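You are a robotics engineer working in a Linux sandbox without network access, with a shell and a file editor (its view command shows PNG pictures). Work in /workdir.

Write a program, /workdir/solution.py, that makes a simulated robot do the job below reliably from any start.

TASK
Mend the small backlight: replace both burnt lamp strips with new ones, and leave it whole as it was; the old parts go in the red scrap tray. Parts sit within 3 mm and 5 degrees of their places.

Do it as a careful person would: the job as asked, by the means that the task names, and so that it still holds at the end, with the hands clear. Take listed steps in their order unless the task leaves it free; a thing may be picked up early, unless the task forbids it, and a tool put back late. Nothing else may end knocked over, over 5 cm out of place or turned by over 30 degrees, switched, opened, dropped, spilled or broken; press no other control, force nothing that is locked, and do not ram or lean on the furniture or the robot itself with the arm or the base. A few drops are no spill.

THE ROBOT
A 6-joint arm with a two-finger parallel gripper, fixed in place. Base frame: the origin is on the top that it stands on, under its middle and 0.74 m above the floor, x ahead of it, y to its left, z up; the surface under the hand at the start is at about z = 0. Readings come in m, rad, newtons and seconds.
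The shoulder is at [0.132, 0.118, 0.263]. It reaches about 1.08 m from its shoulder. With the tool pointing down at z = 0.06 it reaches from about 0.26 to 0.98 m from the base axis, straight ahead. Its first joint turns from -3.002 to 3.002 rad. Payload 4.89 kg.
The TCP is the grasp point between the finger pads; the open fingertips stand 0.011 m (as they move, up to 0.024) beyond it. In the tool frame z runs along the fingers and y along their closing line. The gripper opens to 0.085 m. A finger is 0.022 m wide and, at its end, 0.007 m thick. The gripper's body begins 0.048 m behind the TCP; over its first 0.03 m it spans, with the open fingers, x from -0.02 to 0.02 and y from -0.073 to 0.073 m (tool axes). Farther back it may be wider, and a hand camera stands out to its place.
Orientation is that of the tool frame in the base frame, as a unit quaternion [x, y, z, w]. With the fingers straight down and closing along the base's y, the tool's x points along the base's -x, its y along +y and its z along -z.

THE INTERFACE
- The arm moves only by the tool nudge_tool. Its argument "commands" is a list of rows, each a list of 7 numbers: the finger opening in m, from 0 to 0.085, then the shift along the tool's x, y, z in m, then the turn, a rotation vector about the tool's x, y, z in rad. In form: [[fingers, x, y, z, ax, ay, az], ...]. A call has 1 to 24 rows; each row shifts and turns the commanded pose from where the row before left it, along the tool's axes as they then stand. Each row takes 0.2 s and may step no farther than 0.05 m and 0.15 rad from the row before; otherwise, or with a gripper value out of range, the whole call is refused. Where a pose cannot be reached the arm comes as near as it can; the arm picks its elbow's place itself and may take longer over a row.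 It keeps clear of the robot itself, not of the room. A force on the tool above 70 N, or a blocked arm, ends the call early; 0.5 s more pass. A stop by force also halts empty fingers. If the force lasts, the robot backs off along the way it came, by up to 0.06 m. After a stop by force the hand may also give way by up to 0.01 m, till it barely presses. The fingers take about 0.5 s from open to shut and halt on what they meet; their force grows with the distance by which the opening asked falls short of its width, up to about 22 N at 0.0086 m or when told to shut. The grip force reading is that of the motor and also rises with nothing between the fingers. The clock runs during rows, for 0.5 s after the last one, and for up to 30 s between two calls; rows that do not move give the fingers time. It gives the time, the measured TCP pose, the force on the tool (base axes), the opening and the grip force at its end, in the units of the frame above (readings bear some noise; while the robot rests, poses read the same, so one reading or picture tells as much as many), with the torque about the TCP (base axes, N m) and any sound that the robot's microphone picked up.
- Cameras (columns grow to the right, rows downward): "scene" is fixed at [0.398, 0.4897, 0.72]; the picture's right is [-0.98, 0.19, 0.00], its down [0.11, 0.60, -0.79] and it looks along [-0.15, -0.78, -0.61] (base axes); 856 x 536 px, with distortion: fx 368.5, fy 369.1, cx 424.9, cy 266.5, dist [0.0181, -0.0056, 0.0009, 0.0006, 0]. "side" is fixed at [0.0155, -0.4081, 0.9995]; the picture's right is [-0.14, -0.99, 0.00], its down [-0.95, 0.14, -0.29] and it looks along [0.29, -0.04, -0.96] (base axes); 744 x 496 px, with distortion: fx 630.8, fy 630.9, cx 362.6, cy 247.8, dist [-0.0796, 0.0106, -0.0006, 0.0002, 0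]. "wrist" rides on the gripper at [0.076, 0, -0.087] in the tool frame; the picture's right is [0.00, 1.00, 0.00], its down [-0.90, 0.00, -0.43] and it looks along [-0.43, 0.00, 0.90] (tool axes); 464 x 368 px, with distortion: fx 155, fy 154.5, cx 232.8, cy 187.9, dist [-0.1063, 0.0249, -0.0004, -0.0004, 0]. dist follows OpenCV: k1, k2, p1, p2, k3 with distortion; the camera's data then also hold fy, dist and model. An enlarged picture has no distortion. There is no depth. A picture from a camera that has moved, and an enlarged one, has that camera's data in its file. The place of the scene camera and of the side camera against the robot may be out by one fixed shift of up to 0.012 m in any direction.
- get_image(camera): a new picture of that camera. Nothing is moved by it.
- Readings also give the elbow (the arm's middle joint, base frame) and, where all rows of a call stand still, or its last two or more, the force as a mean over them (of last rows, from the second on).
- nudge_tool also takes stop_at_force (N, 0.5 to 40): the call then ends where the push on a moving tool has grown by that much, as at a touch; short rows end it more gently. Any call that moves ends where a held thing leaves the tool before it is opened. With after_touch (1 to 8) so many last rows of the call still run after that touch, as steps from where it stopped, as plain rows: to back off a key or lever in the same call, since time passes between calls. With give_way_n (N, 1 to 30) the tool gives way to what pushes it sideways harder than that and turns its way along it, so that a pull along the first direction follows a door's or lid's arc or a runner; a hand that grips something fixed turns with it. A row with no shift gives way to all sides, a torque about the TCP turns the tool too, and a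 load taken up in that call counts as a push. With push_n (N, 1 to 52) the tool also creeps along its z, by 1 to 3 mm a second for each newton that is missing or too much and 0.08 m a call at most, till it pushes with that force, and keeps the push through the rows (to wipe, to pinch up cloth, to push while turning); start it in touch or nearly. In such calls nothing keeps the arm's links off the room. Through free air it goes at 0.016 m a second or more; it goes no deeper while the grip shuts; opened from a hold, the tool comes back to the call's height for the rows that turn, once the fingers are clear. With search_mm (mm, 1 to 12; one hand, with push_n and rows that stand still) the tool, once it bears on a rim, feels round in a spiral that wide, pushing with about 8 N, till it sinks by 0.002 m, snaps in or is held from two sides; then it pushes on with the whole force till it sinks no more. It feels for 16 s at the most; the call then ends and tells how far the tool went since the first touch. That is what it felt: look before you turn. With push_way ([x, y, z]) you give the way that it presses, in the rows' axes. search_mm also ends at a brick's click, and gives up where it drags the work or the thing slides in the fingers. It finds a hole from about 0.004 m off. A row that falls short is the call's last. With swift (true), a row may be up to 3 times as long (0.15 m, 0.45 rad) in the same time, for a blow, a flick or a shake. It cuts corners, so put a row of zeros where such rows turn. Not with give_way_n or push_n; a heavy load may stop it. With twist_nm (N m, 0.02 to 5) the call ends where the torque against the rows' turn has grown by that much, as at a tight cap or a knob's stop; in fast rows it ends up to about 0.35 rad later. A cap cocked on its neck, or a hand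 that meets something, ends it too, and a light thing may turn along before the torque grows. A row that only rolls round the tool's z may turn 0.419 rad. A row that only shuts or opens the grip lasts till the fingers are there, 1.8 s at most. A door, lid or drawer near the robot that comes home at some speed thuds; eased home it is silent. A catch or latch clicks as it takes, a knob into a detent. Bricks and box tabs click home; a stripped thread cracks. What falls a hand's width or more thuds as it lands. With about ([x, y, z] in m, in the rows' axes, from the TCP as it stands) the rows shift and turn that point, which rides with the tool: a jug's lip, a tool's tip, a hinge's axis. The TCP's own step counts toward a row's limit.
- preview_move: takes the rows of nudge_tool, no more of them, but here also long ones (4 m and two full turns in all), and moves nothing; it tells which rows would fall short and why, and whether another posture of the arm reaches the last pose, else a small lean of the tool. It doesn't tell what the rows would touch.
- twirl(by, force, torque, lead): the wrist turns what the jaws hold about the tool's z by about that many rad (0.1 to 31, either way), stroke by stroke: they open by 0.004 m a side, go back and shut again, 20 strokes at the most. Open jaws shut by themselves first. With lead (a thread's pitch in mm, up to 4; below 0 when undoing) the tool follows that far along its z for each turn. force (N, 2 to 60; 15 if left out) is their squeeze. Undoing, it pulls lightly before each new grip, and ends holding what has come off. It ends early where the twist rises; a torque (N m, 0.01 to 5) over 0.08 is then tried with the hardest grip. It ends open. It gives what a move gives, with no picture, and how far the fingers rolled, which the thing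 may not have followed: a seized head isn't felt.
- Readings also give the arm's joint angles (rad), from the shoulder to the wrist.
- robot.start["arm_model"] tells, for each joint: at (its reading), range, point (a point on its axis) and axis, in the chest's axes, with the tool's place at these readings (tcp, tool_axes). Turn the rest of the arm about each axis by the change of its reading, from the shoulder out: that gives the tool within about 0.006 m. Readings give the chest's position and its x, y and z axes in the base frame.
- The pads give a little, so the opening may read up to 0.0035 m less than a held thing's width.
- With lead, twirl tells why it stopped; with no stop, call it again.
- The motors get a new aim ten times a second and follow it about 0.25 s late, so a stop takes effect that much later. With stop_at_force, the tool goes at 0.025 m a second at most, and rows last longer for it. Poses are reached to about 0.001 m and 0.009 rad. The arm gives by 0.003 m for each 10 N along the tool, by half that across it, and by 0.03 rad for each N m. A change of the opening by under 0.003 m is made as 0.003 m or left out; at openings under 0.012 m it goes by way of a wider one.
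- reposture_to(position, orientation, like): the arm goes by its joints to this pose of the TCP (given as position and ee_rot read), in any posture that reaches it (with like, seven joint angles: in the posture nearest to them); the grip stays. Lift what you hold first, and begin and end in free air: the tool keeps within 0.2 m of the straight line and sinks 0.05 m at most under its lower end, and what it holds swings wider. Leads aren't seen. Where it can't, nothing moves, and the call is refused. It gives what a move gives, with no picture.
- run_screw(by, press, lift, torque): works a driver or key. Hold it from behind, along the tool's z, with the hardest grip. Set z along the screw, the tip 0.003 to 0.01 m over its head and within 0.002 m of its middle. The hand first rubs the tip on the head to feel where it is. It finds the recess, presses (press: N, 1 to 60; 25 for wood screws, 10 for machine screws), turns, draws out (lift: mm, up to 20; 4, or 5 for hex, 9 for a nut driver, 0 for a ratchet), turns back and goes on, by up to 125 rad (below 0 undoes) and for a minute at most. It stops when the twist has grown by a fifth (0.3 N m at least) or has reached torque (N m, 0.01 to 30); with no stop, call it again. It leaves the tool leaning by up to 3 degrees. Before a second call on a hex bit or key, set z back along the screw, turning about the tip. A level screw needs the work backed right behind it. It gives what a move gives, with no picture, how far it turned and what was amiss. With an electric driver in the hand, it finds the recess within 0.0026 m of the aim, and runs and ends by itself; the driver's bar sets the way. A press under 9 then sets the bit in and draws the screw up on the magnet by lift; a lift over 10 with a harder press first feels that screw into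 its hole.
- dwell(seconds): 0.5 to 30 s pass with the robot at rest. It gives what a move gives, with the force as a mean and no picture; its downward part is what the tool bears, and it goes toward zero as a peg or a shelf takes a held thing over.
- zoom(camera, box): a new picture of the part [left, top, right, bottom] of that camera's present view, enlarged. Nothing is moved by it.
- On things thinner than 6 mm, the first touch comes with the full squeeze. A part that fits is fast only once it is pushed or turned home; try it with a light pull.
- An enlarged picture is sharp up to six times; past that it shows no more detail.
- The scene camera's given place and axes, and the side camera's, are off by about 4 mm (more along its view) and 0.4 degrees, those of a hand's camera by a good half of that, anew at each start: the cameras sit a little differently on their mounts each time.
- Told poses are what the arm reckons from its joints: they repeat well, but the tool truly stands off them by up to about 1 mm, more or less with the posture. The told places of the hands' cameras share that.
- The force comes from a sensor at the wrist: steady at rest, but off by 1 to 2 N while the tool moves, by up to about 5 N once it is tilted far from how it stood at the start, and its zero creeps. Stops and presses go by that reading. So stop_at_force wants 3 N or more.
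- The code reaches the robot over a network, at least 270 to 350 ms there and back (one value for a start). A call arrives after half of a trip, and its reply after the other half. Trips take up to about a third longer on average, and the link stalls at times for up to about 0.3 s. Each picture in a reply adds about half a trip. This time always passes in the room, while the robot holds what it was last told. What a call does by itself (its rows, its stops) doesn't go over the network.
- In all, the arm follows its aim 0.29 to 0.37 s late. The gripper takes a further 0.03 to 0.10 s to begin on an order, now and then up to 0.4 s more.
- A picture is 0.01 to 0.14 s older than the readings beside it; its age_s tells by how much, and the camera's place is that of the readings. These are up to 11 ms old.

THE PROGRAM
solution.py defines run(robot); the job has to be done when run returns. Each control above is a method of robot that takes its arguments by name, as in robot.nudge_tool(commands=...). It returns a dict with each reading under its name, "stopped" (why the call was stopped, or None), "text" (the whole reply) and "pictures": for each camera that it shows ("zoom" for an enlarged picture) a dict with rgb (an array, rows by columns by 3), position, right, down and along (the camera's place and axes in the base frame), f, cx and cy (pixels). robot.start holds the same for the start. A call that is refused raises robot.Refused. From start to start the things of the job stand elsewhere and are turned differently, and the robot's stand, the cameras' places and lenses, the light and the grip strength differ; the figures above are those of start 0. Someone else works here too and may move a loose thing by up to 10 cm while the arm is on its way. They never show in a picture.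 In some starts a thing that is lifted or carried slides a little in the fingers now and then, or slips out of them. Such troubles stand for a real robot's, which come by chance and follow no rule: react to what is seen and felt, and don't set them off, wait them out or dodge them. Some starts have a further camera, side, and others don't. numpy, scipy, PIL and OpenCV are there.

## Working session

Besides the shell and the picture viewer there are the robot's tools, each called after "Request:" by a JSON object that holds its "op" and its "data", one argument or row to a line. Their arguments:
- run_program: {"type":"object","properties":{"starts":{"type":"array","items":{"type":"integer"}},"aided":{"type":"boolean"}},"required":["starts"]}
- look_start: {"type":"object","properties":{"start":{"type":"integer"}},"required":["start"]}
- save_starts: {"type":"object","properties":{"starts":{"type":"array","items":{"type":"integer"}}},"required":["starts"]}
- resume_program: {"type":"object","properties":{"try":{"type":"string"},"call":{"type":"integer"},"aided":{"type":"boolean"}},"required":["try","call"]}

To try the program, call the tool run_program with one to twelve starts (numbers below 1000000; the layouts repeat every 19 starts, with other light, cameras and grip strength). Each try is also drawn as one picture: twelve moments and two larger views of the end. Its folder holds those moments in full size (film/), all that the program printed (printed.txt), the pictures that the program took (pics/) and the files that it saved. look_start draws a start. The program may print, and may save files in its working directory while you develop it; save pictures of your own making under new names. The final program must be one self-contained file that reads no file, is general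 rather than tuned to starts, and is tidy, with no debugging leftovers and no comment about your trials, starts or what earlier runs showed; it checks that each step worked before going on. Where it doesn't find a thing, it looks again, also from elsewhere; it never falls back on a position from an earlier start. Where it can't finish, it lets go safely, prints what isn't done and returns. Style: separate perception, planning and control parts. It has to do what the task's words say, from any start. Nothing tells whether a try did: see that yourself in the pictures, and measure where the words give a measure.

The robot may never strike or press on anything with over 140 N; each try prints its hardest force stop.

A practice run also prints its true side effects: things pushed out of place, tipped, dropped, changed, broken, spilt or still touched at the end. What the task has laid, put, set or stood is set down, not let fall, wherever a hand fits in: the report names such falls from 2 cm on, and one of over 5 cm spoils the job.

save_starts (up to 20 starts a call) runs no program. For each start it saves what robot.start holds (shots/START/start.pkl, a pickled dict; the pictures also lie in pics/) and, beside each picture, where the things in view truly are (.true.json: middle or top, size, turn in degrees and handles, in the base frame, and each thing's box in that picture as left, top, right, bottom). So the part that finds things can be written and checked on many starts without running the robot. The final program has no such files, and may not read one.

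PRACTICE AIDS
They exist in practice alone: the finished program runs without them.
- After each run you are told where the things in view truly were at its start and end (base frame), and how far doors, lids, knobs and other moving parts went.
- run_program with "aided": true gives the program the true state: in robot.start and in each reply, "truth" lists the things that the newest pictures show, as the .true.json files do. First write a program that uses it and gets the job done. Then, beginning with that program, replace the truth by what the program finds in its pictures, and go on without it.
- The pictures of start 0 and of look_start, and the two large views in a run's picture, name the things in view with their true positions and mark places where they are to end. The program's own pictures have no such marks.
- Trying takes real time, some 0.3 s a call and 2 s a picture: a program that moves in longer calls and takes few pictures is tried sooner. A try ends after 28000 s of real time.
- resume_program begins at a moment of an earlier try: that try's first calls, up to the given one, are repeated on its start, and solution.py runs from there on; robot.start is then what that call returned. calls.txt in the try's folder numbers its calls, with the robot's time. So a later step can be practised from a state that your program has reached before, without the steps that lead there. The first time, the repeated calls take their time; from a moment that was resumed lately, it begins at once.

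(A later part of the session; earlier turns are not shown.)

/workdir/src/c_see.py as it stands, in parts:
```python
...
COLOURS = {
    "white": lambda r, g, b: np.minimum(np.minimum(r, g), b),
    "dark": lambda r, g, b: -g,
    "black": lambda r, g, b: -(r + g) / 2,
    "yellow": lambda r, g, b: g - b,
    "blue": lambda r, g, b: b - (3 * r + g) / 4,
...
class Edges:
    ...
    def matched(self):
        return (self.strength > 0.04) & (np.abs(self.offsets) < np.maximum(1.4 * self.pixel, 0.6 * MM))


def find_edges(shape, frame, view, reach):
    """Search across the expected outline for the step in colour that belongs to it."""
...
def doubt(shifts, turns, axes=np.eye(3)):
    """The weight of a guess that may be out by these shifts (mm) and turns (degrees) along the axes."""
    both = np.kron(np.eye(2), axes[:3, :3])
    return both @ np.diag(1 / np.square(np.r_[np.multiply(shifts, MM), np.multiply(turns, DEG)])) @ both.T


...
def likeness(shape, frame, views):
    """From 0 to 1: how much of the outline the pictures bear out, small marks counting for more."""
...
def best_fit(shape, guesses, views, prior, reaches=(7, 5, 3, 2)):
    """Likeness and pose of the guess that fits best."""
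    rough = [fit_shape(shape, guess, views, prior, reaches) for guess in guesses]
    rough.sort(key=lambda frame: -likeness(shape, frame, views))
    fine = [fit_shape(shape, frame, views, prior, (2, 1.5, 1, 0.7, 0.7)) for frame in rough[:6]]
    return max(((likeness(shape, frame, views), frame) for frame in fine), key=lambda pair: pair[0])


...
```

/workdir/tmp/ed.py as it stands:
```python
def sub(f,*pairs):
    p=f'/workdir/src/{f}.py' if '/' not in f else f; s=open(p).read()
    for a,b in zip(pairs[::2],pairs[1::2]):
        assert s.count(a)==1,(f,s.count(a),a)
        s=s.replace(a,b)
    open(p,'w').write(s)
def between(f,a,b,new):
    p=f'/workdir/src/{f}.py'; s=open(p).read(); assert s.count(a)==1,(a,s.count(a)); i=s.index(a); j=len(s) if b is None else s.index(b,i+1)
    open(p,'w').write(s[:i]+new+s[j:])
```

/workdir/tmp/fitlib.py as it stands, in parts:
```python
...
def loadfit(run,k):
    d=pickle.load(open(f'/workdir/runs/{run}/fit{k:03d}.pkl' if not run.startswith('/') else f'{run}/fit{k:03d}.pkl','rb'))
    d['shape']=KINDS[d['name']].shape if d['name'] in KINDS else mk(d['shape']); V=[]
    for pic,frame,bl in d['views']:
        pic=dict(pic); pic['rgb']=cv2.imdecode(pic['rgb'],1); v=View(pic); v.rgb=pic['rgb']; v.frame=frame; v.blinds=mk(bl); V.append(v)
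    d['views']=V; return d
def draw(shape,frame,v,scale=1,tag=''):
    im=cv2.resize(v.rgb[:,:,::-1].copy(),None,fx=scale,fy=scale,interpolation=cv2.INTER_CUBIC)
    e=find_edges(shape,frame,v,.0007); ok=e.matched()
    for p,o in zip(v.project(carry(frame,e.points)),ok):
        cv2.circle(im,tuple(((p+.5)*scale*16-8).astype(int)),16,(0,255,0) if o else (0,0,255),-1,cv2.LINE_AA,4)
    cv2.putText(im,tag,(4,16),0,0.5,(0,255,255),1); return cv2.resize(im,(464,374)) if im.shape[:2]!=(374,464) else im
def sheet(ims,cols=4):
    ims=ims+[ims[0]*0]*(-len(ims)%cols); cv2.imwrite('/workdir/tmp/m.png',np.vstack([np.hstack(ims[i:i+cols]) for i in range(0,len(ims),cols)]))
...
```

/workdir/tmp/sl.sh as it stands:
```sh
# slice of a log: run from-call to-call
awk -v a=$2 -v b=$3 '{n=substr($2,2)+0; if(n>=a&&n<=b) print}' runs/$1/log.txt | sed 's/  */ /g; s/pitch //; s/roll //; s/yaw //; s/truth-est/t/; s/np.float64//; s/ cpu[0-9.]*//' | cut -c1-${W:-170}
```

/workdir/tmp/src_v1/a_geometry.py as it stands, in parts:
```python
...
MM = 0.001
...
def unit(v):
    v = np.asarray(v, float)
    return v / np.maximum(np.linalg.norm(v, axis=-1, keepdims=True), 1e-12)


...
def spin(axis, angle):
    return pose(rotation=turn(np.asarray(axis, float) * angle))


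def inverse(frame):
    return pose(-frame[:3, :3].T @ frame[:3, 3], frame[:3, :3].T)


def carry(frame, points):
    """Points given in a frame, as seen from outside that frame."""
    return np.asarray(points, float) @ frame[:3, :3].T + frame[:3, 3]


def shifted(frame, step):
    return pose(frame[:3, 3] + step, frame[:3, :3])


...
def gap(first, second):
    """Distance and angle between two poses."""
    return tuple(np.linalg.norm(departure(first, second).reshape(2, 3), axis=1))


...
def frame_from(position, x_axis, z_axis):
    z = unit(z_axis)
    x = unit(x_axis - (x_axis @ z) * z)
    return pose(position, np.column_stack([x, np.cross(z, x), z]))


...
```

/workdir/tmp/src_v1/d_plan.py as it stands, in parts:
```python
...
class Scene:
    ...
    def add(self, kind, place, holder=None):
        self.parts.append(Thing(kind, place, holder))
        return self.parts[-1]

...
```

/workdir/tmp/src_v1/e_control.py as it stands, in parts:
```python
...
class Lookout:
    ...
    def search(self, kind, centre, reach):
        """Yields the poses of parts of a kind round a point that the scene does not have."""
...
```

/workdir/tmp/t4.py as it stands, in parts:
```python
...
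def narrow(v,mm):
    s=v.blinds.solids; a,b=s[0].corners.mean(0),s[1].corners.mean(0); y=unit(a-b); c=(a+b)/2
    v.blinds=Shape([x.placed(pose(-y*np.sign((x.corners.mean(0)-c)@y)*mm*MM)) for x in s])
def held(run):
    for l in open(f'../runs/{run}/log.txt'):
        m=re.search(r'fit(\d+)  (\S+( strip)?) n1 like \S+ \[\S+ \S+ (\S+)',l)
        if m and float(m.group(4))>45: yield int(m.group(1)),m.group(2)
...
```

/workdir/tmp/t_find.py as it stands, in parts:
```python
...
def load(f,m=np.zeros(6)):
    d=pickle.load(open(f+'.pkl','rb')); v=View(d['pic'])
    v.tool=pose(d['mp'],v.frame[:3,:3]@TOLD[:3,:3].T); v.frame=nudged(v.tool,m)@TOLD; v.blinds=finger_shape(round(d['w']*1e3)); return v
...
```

View /workdir/tmp/m.png

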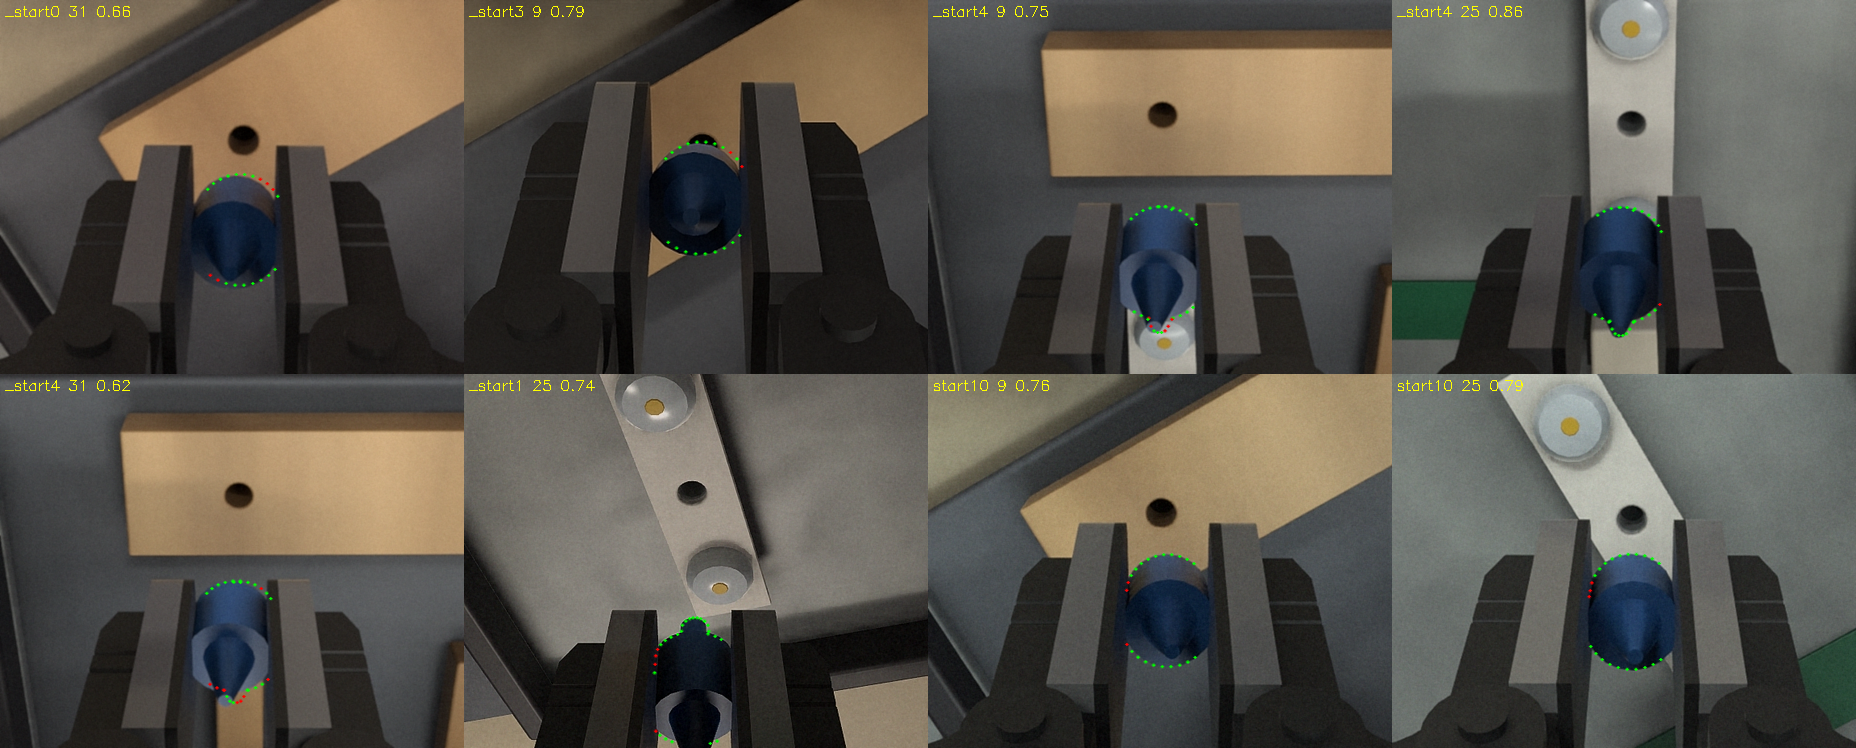

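```bash
cd /workdir/tmp; cat > t5.py <<'E'
from t4 import *
import fitlib
def axes(v):
    s=v.blinds.solids; a,b=s[0].corners.mean(0),s[1].corners.mean(0); y=unit(a-b); c=(a+b)/2
    z=unit(s[0].corners[1]-s[0].corners[0]); return frame_from(c,np.cross(y,z),z)
data=[]
for run in sorted(os.listdir('../runs')):
    if run[:3] not in('012','013'): continue
    H=list(held(run)); ys=[]
    for k,name in H:
        if name.endswith('strip'):
            d=loadfit(run,k); T=axes(d['views'][0]); 
            if abs(d['frame'][:3,1]@T[:3,1])>.99: ys.append(carry(inverse(T)@d['frame'],(0,0,.006))[1])
    for k in [k for k,n in H if n=='peg'][:4]: data.append((run,k,np.median(ys)))
    print(run,np.array(ys)*1e3)
D=[(run,k,y,loadfit(run,k)) for run,k,y in data]
for run,k,y,d in D: d['T']=axes(d['views'][-1]); d['b']=d['views'][-1].blinds
def test(mm,sy,multi,reaches):
    E=[];S=[]
    for run,k,y,d in D:
        v=d['views'][-1]; v.blinds=d['b']; narrow(v,mm); T=d['T']; g=d['guesses'][0]
        prior=doubt((1,sy,2),(0.3,1,0.1),inverse(g)@T)
        sc,f=best_fit(d['shape'],[shifted(g,T[:3,1]*o*MM) for o in multi],[v],prior,reaches)
        E.append((carry(inverse(T)@f,(0,0,.002))[1]-y)*1e3); S.append(sc)
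    E=np.abs(E); print(mm,sy,multi,reaches,'rms %.2f max %.2f >.5: %d'%(np.sqrt((E**2).mean()),E.max(),(E>.5).sum()),np.percentile(S,[0,10,50])*100,D[E.argmax()][:2])
for mm in (0,1.5,2.5):
    for sy,multi in ((1,(0,)),(3,(0,)),(3,(0,-1,1))):
        test(mm,sy,multi,(5,4,3,2))
test(1.5,3,(0,-1,1),(2,2))
E
python3 t5.py
```

```text
012_start0 [-0.8 -0.5 -0.6 -0.6]
012_start18 [-0.9 -0.8 -0.9 -0.8]
012_start3 [-0.4 -0.3 -0.3  0.4 -0.3 -0.8 -0.1  0.4 -0.5 -0.5 -0.5  0.2 -0.4]
012_start4 [-0.7 -0.9 -1.3 -1.1 -1.2 -1.1 -1.2 -1.1 -1.1 -1.1]
013_start1 [-0.5 -0.6]
013_start10 [1.4 1.4 1.4 1.4]
013_start11 [-0.5 -0.8 -0.4 -0.4]
013_start12 [ 0.2  0.  -0.2  0.1]
013_start14 [ 0.1 -0.2  0.2]
013_start17 [1.  0.4 1.  0.9]
013_start6 [-2.1 -2.2 -2.2 -3.3 -2.5 -2.5 -2.1]
013_start9 [-0.3 -0.5 -0.3 -0.5]
0 1 (0,) (5, 4, 3, 2) rms 0.46 max 0.99 >.5: 16 [45.5 70.5 85.6] ('013_start10', 31)
0 3 (0,) (5, 4, 3, 2) rms 0.47 max 0.97 >.5: 16 [43.1 69.9 85.6] ('013_start10', 31)
0 3 (0, -1, 1) (5, 4, 3, 2) rms 0.45 max 0.97 >.5: 14 [67.7 78.2 85.7] ('013_start10', 31)
1.5 1 (0,) (5, 4, 3, 2) rms 0.51 max 1.67 >.5: 16 [77.7 82.1 87.1] ('013_start1', 25)
1.5 3 (0,) (5, 4, 3, 2) rms 0.52 max 1.73 >.5: 17 [74.2 82.  87.1] ('013_start1', 25)
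1.5 3 (0, -1, 1) (5, 4, 3, 2) rms 0.52 max 1.73 >.5: 17 [74.2 82.9 87.1] ('013_start1', 25)
2.5 1 (0,) (5, 4, 3, 2) rms 0.49 max 1.42 >.5: 17 [71.2 84.1 85.6] ('013_start1', 25)
2.5 3 (0,) (5, 4, 3, 2) rms 0.51 max 1.56 >.5: 18 [83.4 84.1 85.6] ('013_start1', 25)
2.5 3 (0, -1, 1) (5, 4, 3, 2) rms 0.51 max 1.59 >.5: 17 [83.4 84.1 85.6] ('013_start1', 25)
1.5 3 (0, -1, 1) (2, 2) rms 0.48 max 1.31 >.5: 15 [77.7 82.7 87.1] ('013_start1', 25)
```

```bash
cd /workdir/tmp; cat > t6.py <<'E'
from fitlib import *
import re
rows=[]
for run in sorted(os.listdir('../runs')):
    if run[:3] not in('012','013'): continue
    out=[]
    for l in open(f'../runs/{run}/log.txt'):
        m=re.search(r'fit(\d+)  new strip n(\d+) like (\S+) \[\S+ \S+ (\S+).*roll (\S+)\]',l)
        if m and float(m.group(3))>.6:
            d=loadfit(run,int(m.group(1))); a=likeness(d['shape'],d['frame'],d['views']); b=likeness(d['shape'],d['frame']@spin(Z,np.pi),d['views'])
            out.append(f"{(a-b)*100:.0f}"+('h' if float(m.group(4))>45 else '')+(f"(r{float(m.group(5)):.0f})" if abs(float(m.group(5)))>30 else ''))
    print(run,' '.join(out))
E
python3 t6.py
```

```text
012_start0 10 10 8 10 10 10h 9 10 9h 10
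012_start18 10 11 10 10 10 10h 8 10 10h 10
012_start3 11 10 11 10 10 11h 10 10 11h 10
012_start4 11 6 10 6 10 9h 10
013_start1 11 11(r-178) 11 11(r-179) 10 11h 10
013_start10 10 10 0(r-123) 0(r-108) 11 10 10 7h 9 10 7h 8
013_start11 7 11(r141) 7(r140) 8 10 9h 10 11(r179) 11(r180) 9(r-177) 12h(r-122) -2(r90) -0(r90) 0(r88) -9h 0 -10 -11h -10
013_start12 11 10 10 10 10 10h 10 10 10h 9
013_start14 11 11 11 10 10 9h 10 10 8h 10
013_start17 10 10 0(r-48) 0(r142) 10 10 10 11h 9 10 10h 10
013_start6 11 0(r-91) 0(r-123) 8 -0(r-91) 9 10h 9 -0(r-105) 3(r-92) 4(r-90) -0h 10 10 7 9h 10h 10h 10h 10
013_start9 10 11 10 10 10 10h 10 10 10 11h 10
```

```bash
cd /workdir/tmp; cat > t7.py <<'E'
from fitlib import *
import re, fitlib
D=[]
for run in sorted(os.listdir('../runs')):
    if run[:3] not in('012','013'): continue
    for l in open(f'../runs/{run}/log.txt'):
        m=re.search(r'fit(\d+)  new strip n(\d+) like (\S+) .*roll (\S+)\].*truth-est \[(.*)\]',l)
        if m and float(m.group(3))>.4:
            e=np.array(m.group(5).split(),float); D.append((run,int(m.group(1)),int(m.group(2)),np.linalg.norm(e)<10,abs(float(m.group(4)))))
F=[loadfit(r,k) for r,k,*_ in D]
for k in (0,.5,1,1.5):
    COLOURS['white']=lambda r,g,b:(1+k)*np.minimum(np.minimum(r,g),b)-k*np.maximum(np.maximum(r,g),b)
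    S=[];E=[]
    for (run,i,n,true,roll),d in zip(D,F):
        for v in d['views']: v.maps={}
        sc,f=best_fit(d['shape'],[d['frame']],d['views'],d['prior'],(3,2)); S.append(sc); E.append(gap(f,d['frame'])[0]*1e3)
    S=np.array(S);E=np.array(E);T=np.array([x[3] for x in D]); side=np.array([60<x[4]<125 for x in D])
    print(k,'true',np.percentile(S[T&~side],[0,10,50])*100,'side',np.sort(S[T&side])*100,'false',np.sort(S[~T])[::-1][:8]*100,'moved',np.percentile(E[T],[50,90,100]))
E
python3 t7.py
```

```text
0 true [72.5 88.8 97.4] side [62.8 72.1 72.1 72.8 73.6 75.6 76.  76.2 76.7] false [62.5 61.8 61.4 61.  60.5 60.5 59.1 58.9] moved [0.  0.2 1.9]
0.5 true [73.4 88.7 97.4] side [61.4 68.4 71.2 71.9 72.6 73.4 75.9 76.2 76.7] false [61.3 61.3 61.2 61.2 61.  60.4 58.8 58.5] moved [0.  0.2 1.9]
1 true [73.4 88.5 97.3] side [60.2 63.7 69.9 71.4 71.7 72.6 75.3 75.5 76.7] false [61.6 60.6 59.8 59.7 58.7 58.4 58.  58. ] moved [0.1 0.3 1.8]
1.5 true [74.6 87.8 97.3] side [59.1 62.3 70.  70.3 71.4 71.8 74.2 75.3 76.7] false [57.1 56.4 55.7 55.4 53.5 53.3 49.2 48.7] moved [0.1 0.3 1.8]
```

```bash
cd /workdir/tmp; cat > t7.py <<'E'
from fitlib import *
import re, fitlib
D=[]
for run in sorted(os.listdir('../runs')):
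    if run[:3] not in('012','013'): continue
    for l in open(f'../runs/{run}/log.txt'):
        m=re.search(r'fit(\d+)  new strip n(\d+) like (\S+) .*roll (\S+)\].*truth-est \[(.*)\]',l)
        if m and float(m.group(3))>.4:
            e=np.array(m.group(5).split(),float); D.append((run,int(m.group(1)),int(m.group(2)),np.linalg.norm(e)<10,abs(float(m.group(4)))))
F=[loadfit(r,k) for r,k,*_ in D]
def like2(shape,frame,views,p=.5):
    found = [find_edges(shape, frame, view, 0.7 * MM) for view in views]
    owner = np.concatenate([edges.owner for edges in found]); lengths = np.concatenate([edges.lengths for edges in found]); matched = np.concatenate([edges.matched() for edges in found])
    whole=np.bincount(owner,lengths); good=np.bincount(owner,lengths*matched)
    return (good/np.maximum(whole,1e-9)*whole**p).sum()/((whole**p).sum()+(0.5*MM)**p)
T=np.array([x[3] for x in D]); side=np.array([60<x[4]<125 for x in D])
for name,fn in (('old',likeness),('owner',like2),('owner.3',lambda *a:like2(*a,.3))):
    S=np.array([fn(d['shape'],d['frame'],d['views']) for d in F]); fl=S-np.array([fn(d['shape'],d['frame']@spin(Z,np.pi),d['views']) for d in F])
    print(name,'true',np.percentile(S[T&~side],[0,10,50])*100,'side',np.sort(S[T&side])*100,'false',np.sort(S[~T])[::-1][:8]*100,'flip',np.percentile(abs(fl[T&~side]),[0,5,50])*100,np.sort(abs(fl[T&side]))*100)
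E
python3 t7.py; python3 - <<'E'
import sys; sys.path.insert(0,'/workdir/tmp')
from fitlib import *
ims=[]
for run,k in (('013_start11',4),('013_start11',54),('013_start6',3),('013_start6',42)):
    d=loadfit(run,k); ims.append(draw(d['shape'],d['frame'],d['views'][0],tag=f"{run} {k} {d['score']:.2f}"))
sheet(ims)
E
```

```text
old true [72.4 88.7 97.6] side [64.8 71.7 72.5 72.8 73.6 74.9 75.6 76.7 76.7] false [61.5 61.1 61.  60.9 60.5 60.5 59.3 58.6] flip [ 0.   7.3 10. ] [ 0.   0.   0.1  0.2  0.3  1.7  2.9  4.4 11.5]
owner true [69.  90.1 98.1] side [63.2 69.1 69.7 75.  76.2 78.6 81.  82.  82.2] false [53.2 52.  51.8 50.7 50.3 48.7 46.7 46.7] flip [0. 5. 7.] [ 0.   0.   0.   0.1  0.2  1.   1.5  2.4 10.4]
owner.3 true [62.5 87.6 95.7] side [54.4 59.6 63.4 68.2 69.1 73.8 78.4 80.9 82.9] false [44.9 43.4 42.9 41.4 41.1 39.  38.9 38.3] flip [0.  6.8 9.7] [ 0.   0.   0.   0.1  0.2  1.4  2.1  3.  15.1]
```

View /workdir/tmp/m.png

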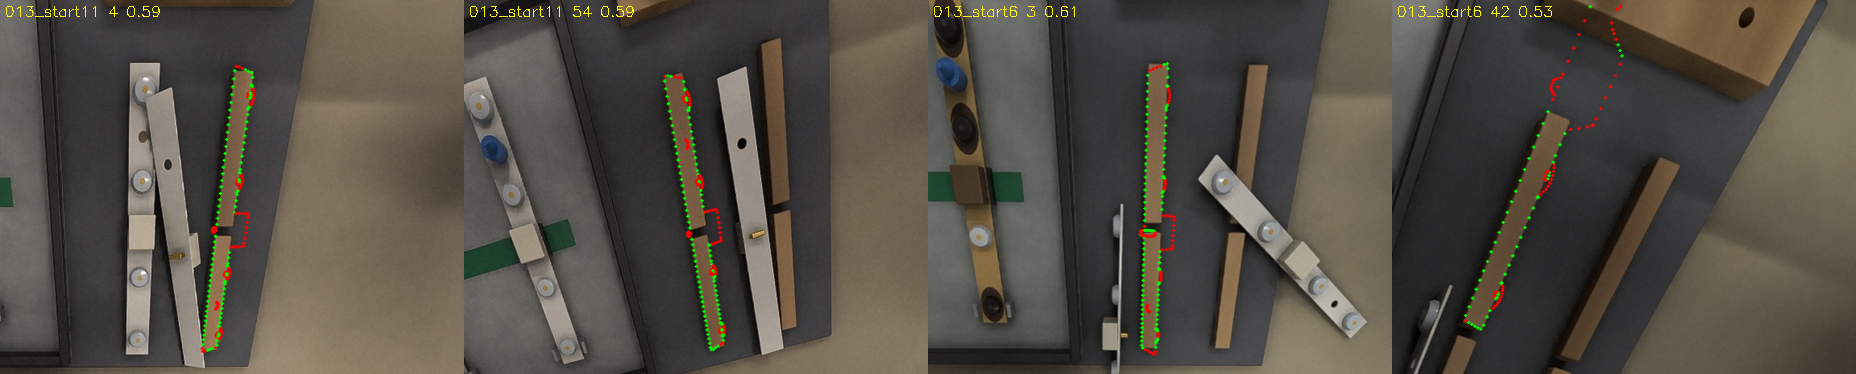

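```bash
cd /workdir; cat > tmp/e1.py <<'E'
import sys; sys.path.insert(0,'/workdir/tmp')
from ed import *
between('c_see','def likeness(','def best_fit(','''def likeness(shape, frame, views):
    """From 0 to 1: how much of the outline the pictures bear out, small marks counting as much as long edges."""
    whole, matched = np.zeros((2, len(shape.solids)))
    for edges in (find_edges(shape, frame, view, 0.7 * MM) for view in views):
        np.add.at(whole, edges.owner, edges.lengths)
        np.add.at(matched, edges.owner, edges.lengths * edges.matched())
    weights = np.sqrt(np.minimum(whole, 30 * MM * len(views)))
    return weights @ (matched / np.maximum(whole, 1e-9)) / (weights.sum() + np.sqrt(0.2 * MM))


''')
E
python3 tmp/e1.py; cd tmp; cat > t7.py <<'E'
from t4 import *
import collections
G=collections.defaultdict(list); fl=[]
for run in sorted(os.listdir('../runs')):
    if run[:3] not in('012','013'): continue
    for l in open(f'../runs/{run}/log.txt'):
        m=re.search(r'fit(\d+)  (\S+(?: strip)?) n(\d+) like (\S+) \[\S+ \S+ (\S+) .*roll (\S+)\](?:.*truth-est \[(.*)\])?',l)
        if not m or float(m.group(4))<.4: continue
        name=m.group(2); true=m.group(7) is None or np.linalg.norm(np.array(m.group(7).split(),float))<10 or m.group(3)=='1'
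        d=loadfit(run,int(m.group(1))); h=float(m.group(5))>45; f=d['frame']; V=d['views'][-1:] if name=='peg' else d['views']
        if h:
            for v in V: narrow(v,1.5)
            if name=='peg': f=best_fit(d['shape'],d['guesses'],V,d['prior'],*d['reaches'])[1]
        s=likeness(d['shape'],f,V)
        side=60<abs(float(m.group(6)))<125
        key=('pan' if name.startswith('fixture') and int(name[7:])>20 else name)+(' held' if h else '')+(' side' if side and true else '')+('' if true else ' FALSE')
        G[key].append((round(s,2),run[4:],m.group(1)))
        if name=='new strip' and true and not side: fl.append(abs(s-likeness(d['shape'],f@spin(Z,np.pi),V)))
for k,v in sorted(G.items()):
    v.sort(reverse='FALSE' in k); print(k,len(v),[float(x[0]) for x in v[:7]],'median',v[len(v)//2][0],v[0][1:])
print(np.sort(fl)[:12]*100,np.median(fl))
E
python3 t7.py
```

```text
burnt strip 64 [0.65, 0.66, 0.77, 0.78, 0.79, 0.81, 0.82] median 0.91 ('start10', '039')
burnt strip held 39 [0.81, 0.84, 0.87, 0.89, 0.89, 0.9, 0.9] median 0.94 ('start1', '015')
fixture3 28 [0.87, 0.88, 0.89, 0.89, 0.89, 0.91, 0.92] median 0.96 ('start0', '034')
fixture5 29 [0.7, 0.86, 0.86, 0.86, 0.86, 0.86, 0.86] median 0.97 ('start14', '038')
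fixture6 47 [0.79, 0.79, 0.81, 0.85, 0.85, 0.85, 0.85] median 0.95 ('start14', '033')
new strip 97 [0.66, 0.77, 0.84, 0.87, 0.88, 0.92, 0.92] median 0.98 ('start6', '055')
new strip FALSE 13 [0.4, 0.38, 0.38, 0.37, 0.35, 0.35, 0.35] median 0.35 ('start0', '004')
new strip held 27 [0.66, 0.79, 0.84, 0.85, 0.87, 0.95, 0.95] median 0.97 ('start12', '041')
new strip held side 1 [0.7] median 0.7 ('start11', '058')
new strip side 8 [0.56, 0.62, 0.73, 0.73, 0.76, 0.81, 0.85] median 0.76 ('start6', '006')
pan 195 [0.63, 0.63, 0.64, 0.65, 0.69, 0.7, 0.7] median 0.94 ('start11', '116')
peg 136 [0.81, 0.81, 0.83, 0.84, 0.9, 0.9, 0.9] median 0.92 ('start1', '024')
peg held 94 [0.66, 0.71, 0.76, 0.82, 0.82, 0.84, 0.84] median 0.92 ('start4', '031')
[0.  0.4 0.4 0.6 2.9 3.4 5.3 5.4 5.5 5.8 6.2 6.2] 0.10008851268091418
```

```bash
cd /workdir; sh tmp/sl.sh 013_start11 319 328 | cut -c1-150; sh tmp/sl.sh 013_start11 355 363 | cut -c1-150| grep "f25\|fit.*peg"; grep -h "f25" runs/01[23]_start*/log.txt | grep -v "stopped" | sed 's/.*F \[//; s/\].*w/ w/' | awk '{print $(NF-1), $3}' | sort | awk '{a[$1]=a[$1]" "$2} END{for(k in a)print k,a[k]}'; python3 - <<'E'
import pickle
for n in range(0,38,3):
    s=pickle.load(open(f'shots/{n}/start.pkl','rb'))
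    if n==0: print([k for k in s], s['text'][:600])
E
grep -h "grip" runs/013_start11/calls.txt | head -3
```

```text
 507.1 #319 fit081 peg n1 like 0.90 [50.8 -54.8 65.1 | -120.0 0.5 0.1] moved [-0.6 1. -0. ] [0. 0.2 0. ] t [ 0.9 0.8 -0.1]
 507.1 #319 fit082 fixture87 n1 like 0.80 [0.0 -0.1 0.1 | 0.1 0.0 -0.1] moved [0.1 0.4 0.1] [-0.1 0. 0.1] 
 511.0 #320 mv3 g0 f6 [50.7 -53.8 62.9 | -120.0 -15.3 -0.1] F [-0.7 -0.1 -0.1] w12.9 
 512.5 #321 mv2 g0 f6 [50.9 -53.4 59.9 | -119.4 -15.4 -0.1] F [-0.1 0. -0.3] w12.9 
 516.3 #322 mv14 g0 f25 [51.5 -51.7 52.5 | -119.4 -15.2 -0.0] F [ 2.4 3.7 23.6] w12.9 
 517.6 #323 mv1 g0 f- [50.3 -52.8 52.8 | -119.4 -15.1 -0.1] F [-0.3 -1. 0.7] w12.9 
 517.6 #323 lower (False, '[50.3 -53.6 50.0 | -119.9 -15.2 0.0]')
 520.4 #324 mv5 g0 f38 [50.5 -53.1 91.3 | -119.4 -15.4 -0.1] F [-0.4 0. -0.6] w12.9 
 520.4 #325 placement [50.2 -55.9 23.1 | -119.9 -0.1 0.0]
 522.8 #326 mv4 g0 f- [50.6 -53.1 92.0 | -120.0 -15.3 -0.1] F [-0.5 -0.1 -0.6] w12.9 
 522.8 #328 fit083 peg n1 like 0.86 [50.5 -54.7 68.0 | -120.0 -0.7 -0.1] moved [-0.7 -0.2 2.9] [-0. -0.6 -0. ] t [-0.4 1.6 3. ]
 522.8 #328 fit084 fixture87 n1 like 0.84 [-0.1 -0.4 0.1 | 0.1 0.0 -0.1] moved [-0.2 -0.3 0.1] [-0.1 0. -0. ] 
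 522.8 #328 placement None
 522.8 #328 leave TROUBLE a peg cannot be brought to the backlight as it is held
 522.8 #328 placement None
 522.8 #328 leave TROUBLE a peg cannot be brought to the peg block as it is held
 568.5 #357 mv14 g0 f25 [49.7 -56.4 51.2 | -89.9 -0.0 -0.0] F [ 0.6 6.3 23.1] w12.9 
 575.1 #363 fit091 peg n1 like 0.69 [49.8 -54.6 68.9 | -120.1 0.1 -0.1] moved [-0.9 -0.2 3.4] [-0. -0.1 -0. ] t [-0.3 0.9 2.1]
16.9  16.9
23.1  23.1
16.1  16.1
w18.0  15.1 17.5 17.7 18.1 18.3 19.5 19.5 20.1 20.6 20.7 22.4 23.7
w13.0  15.4 16.3 18.7 18.7
w18.2  17.3 19.6
w12.7  14.1 17.1 19.4 23.1
23.6  23.6 23.6
w17.9  17.5 18.6 18.7 19.8 20.4 23.8
w12.8  11.8 12.5 16.1 16.6 17.9 18.2 21.3 21.4
w12.9  10.2 15.2 15.9 16.2 18.9 19.6 21.4
['stopped', 'text', 'clock', 'position', 'ee_rot', 'contact_force', 'ft_torque', 'width', 'gripper_force', 'joint angles', 'elbow', 'chest position', 'chest axes', 'pictures', 'arm_model'] clock: 0.0
position: [0.6138, -0.1812, 0.333]
ee_rot: [0.0, 1.0, 0.0, 0.0]
contact_force: [0.0, 0.0, 0.0]
ft_torque: [0.0, 0.0, 0.0]
width: 0.0853
gripper_force: 0.0
joint angles: [-0.548, 0.211, 0.0, 1.627, 1.836, 1.571, -0.548]
elbow: [0.14, -0.0399, 0.679]
chest position: [0.0001, 0.0001, 0.2631]
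chest axes: [[1.0, 0.0, 0.0], [0.0, 1.0, 0.0], [0.0, 0.0, 1.0]]
```

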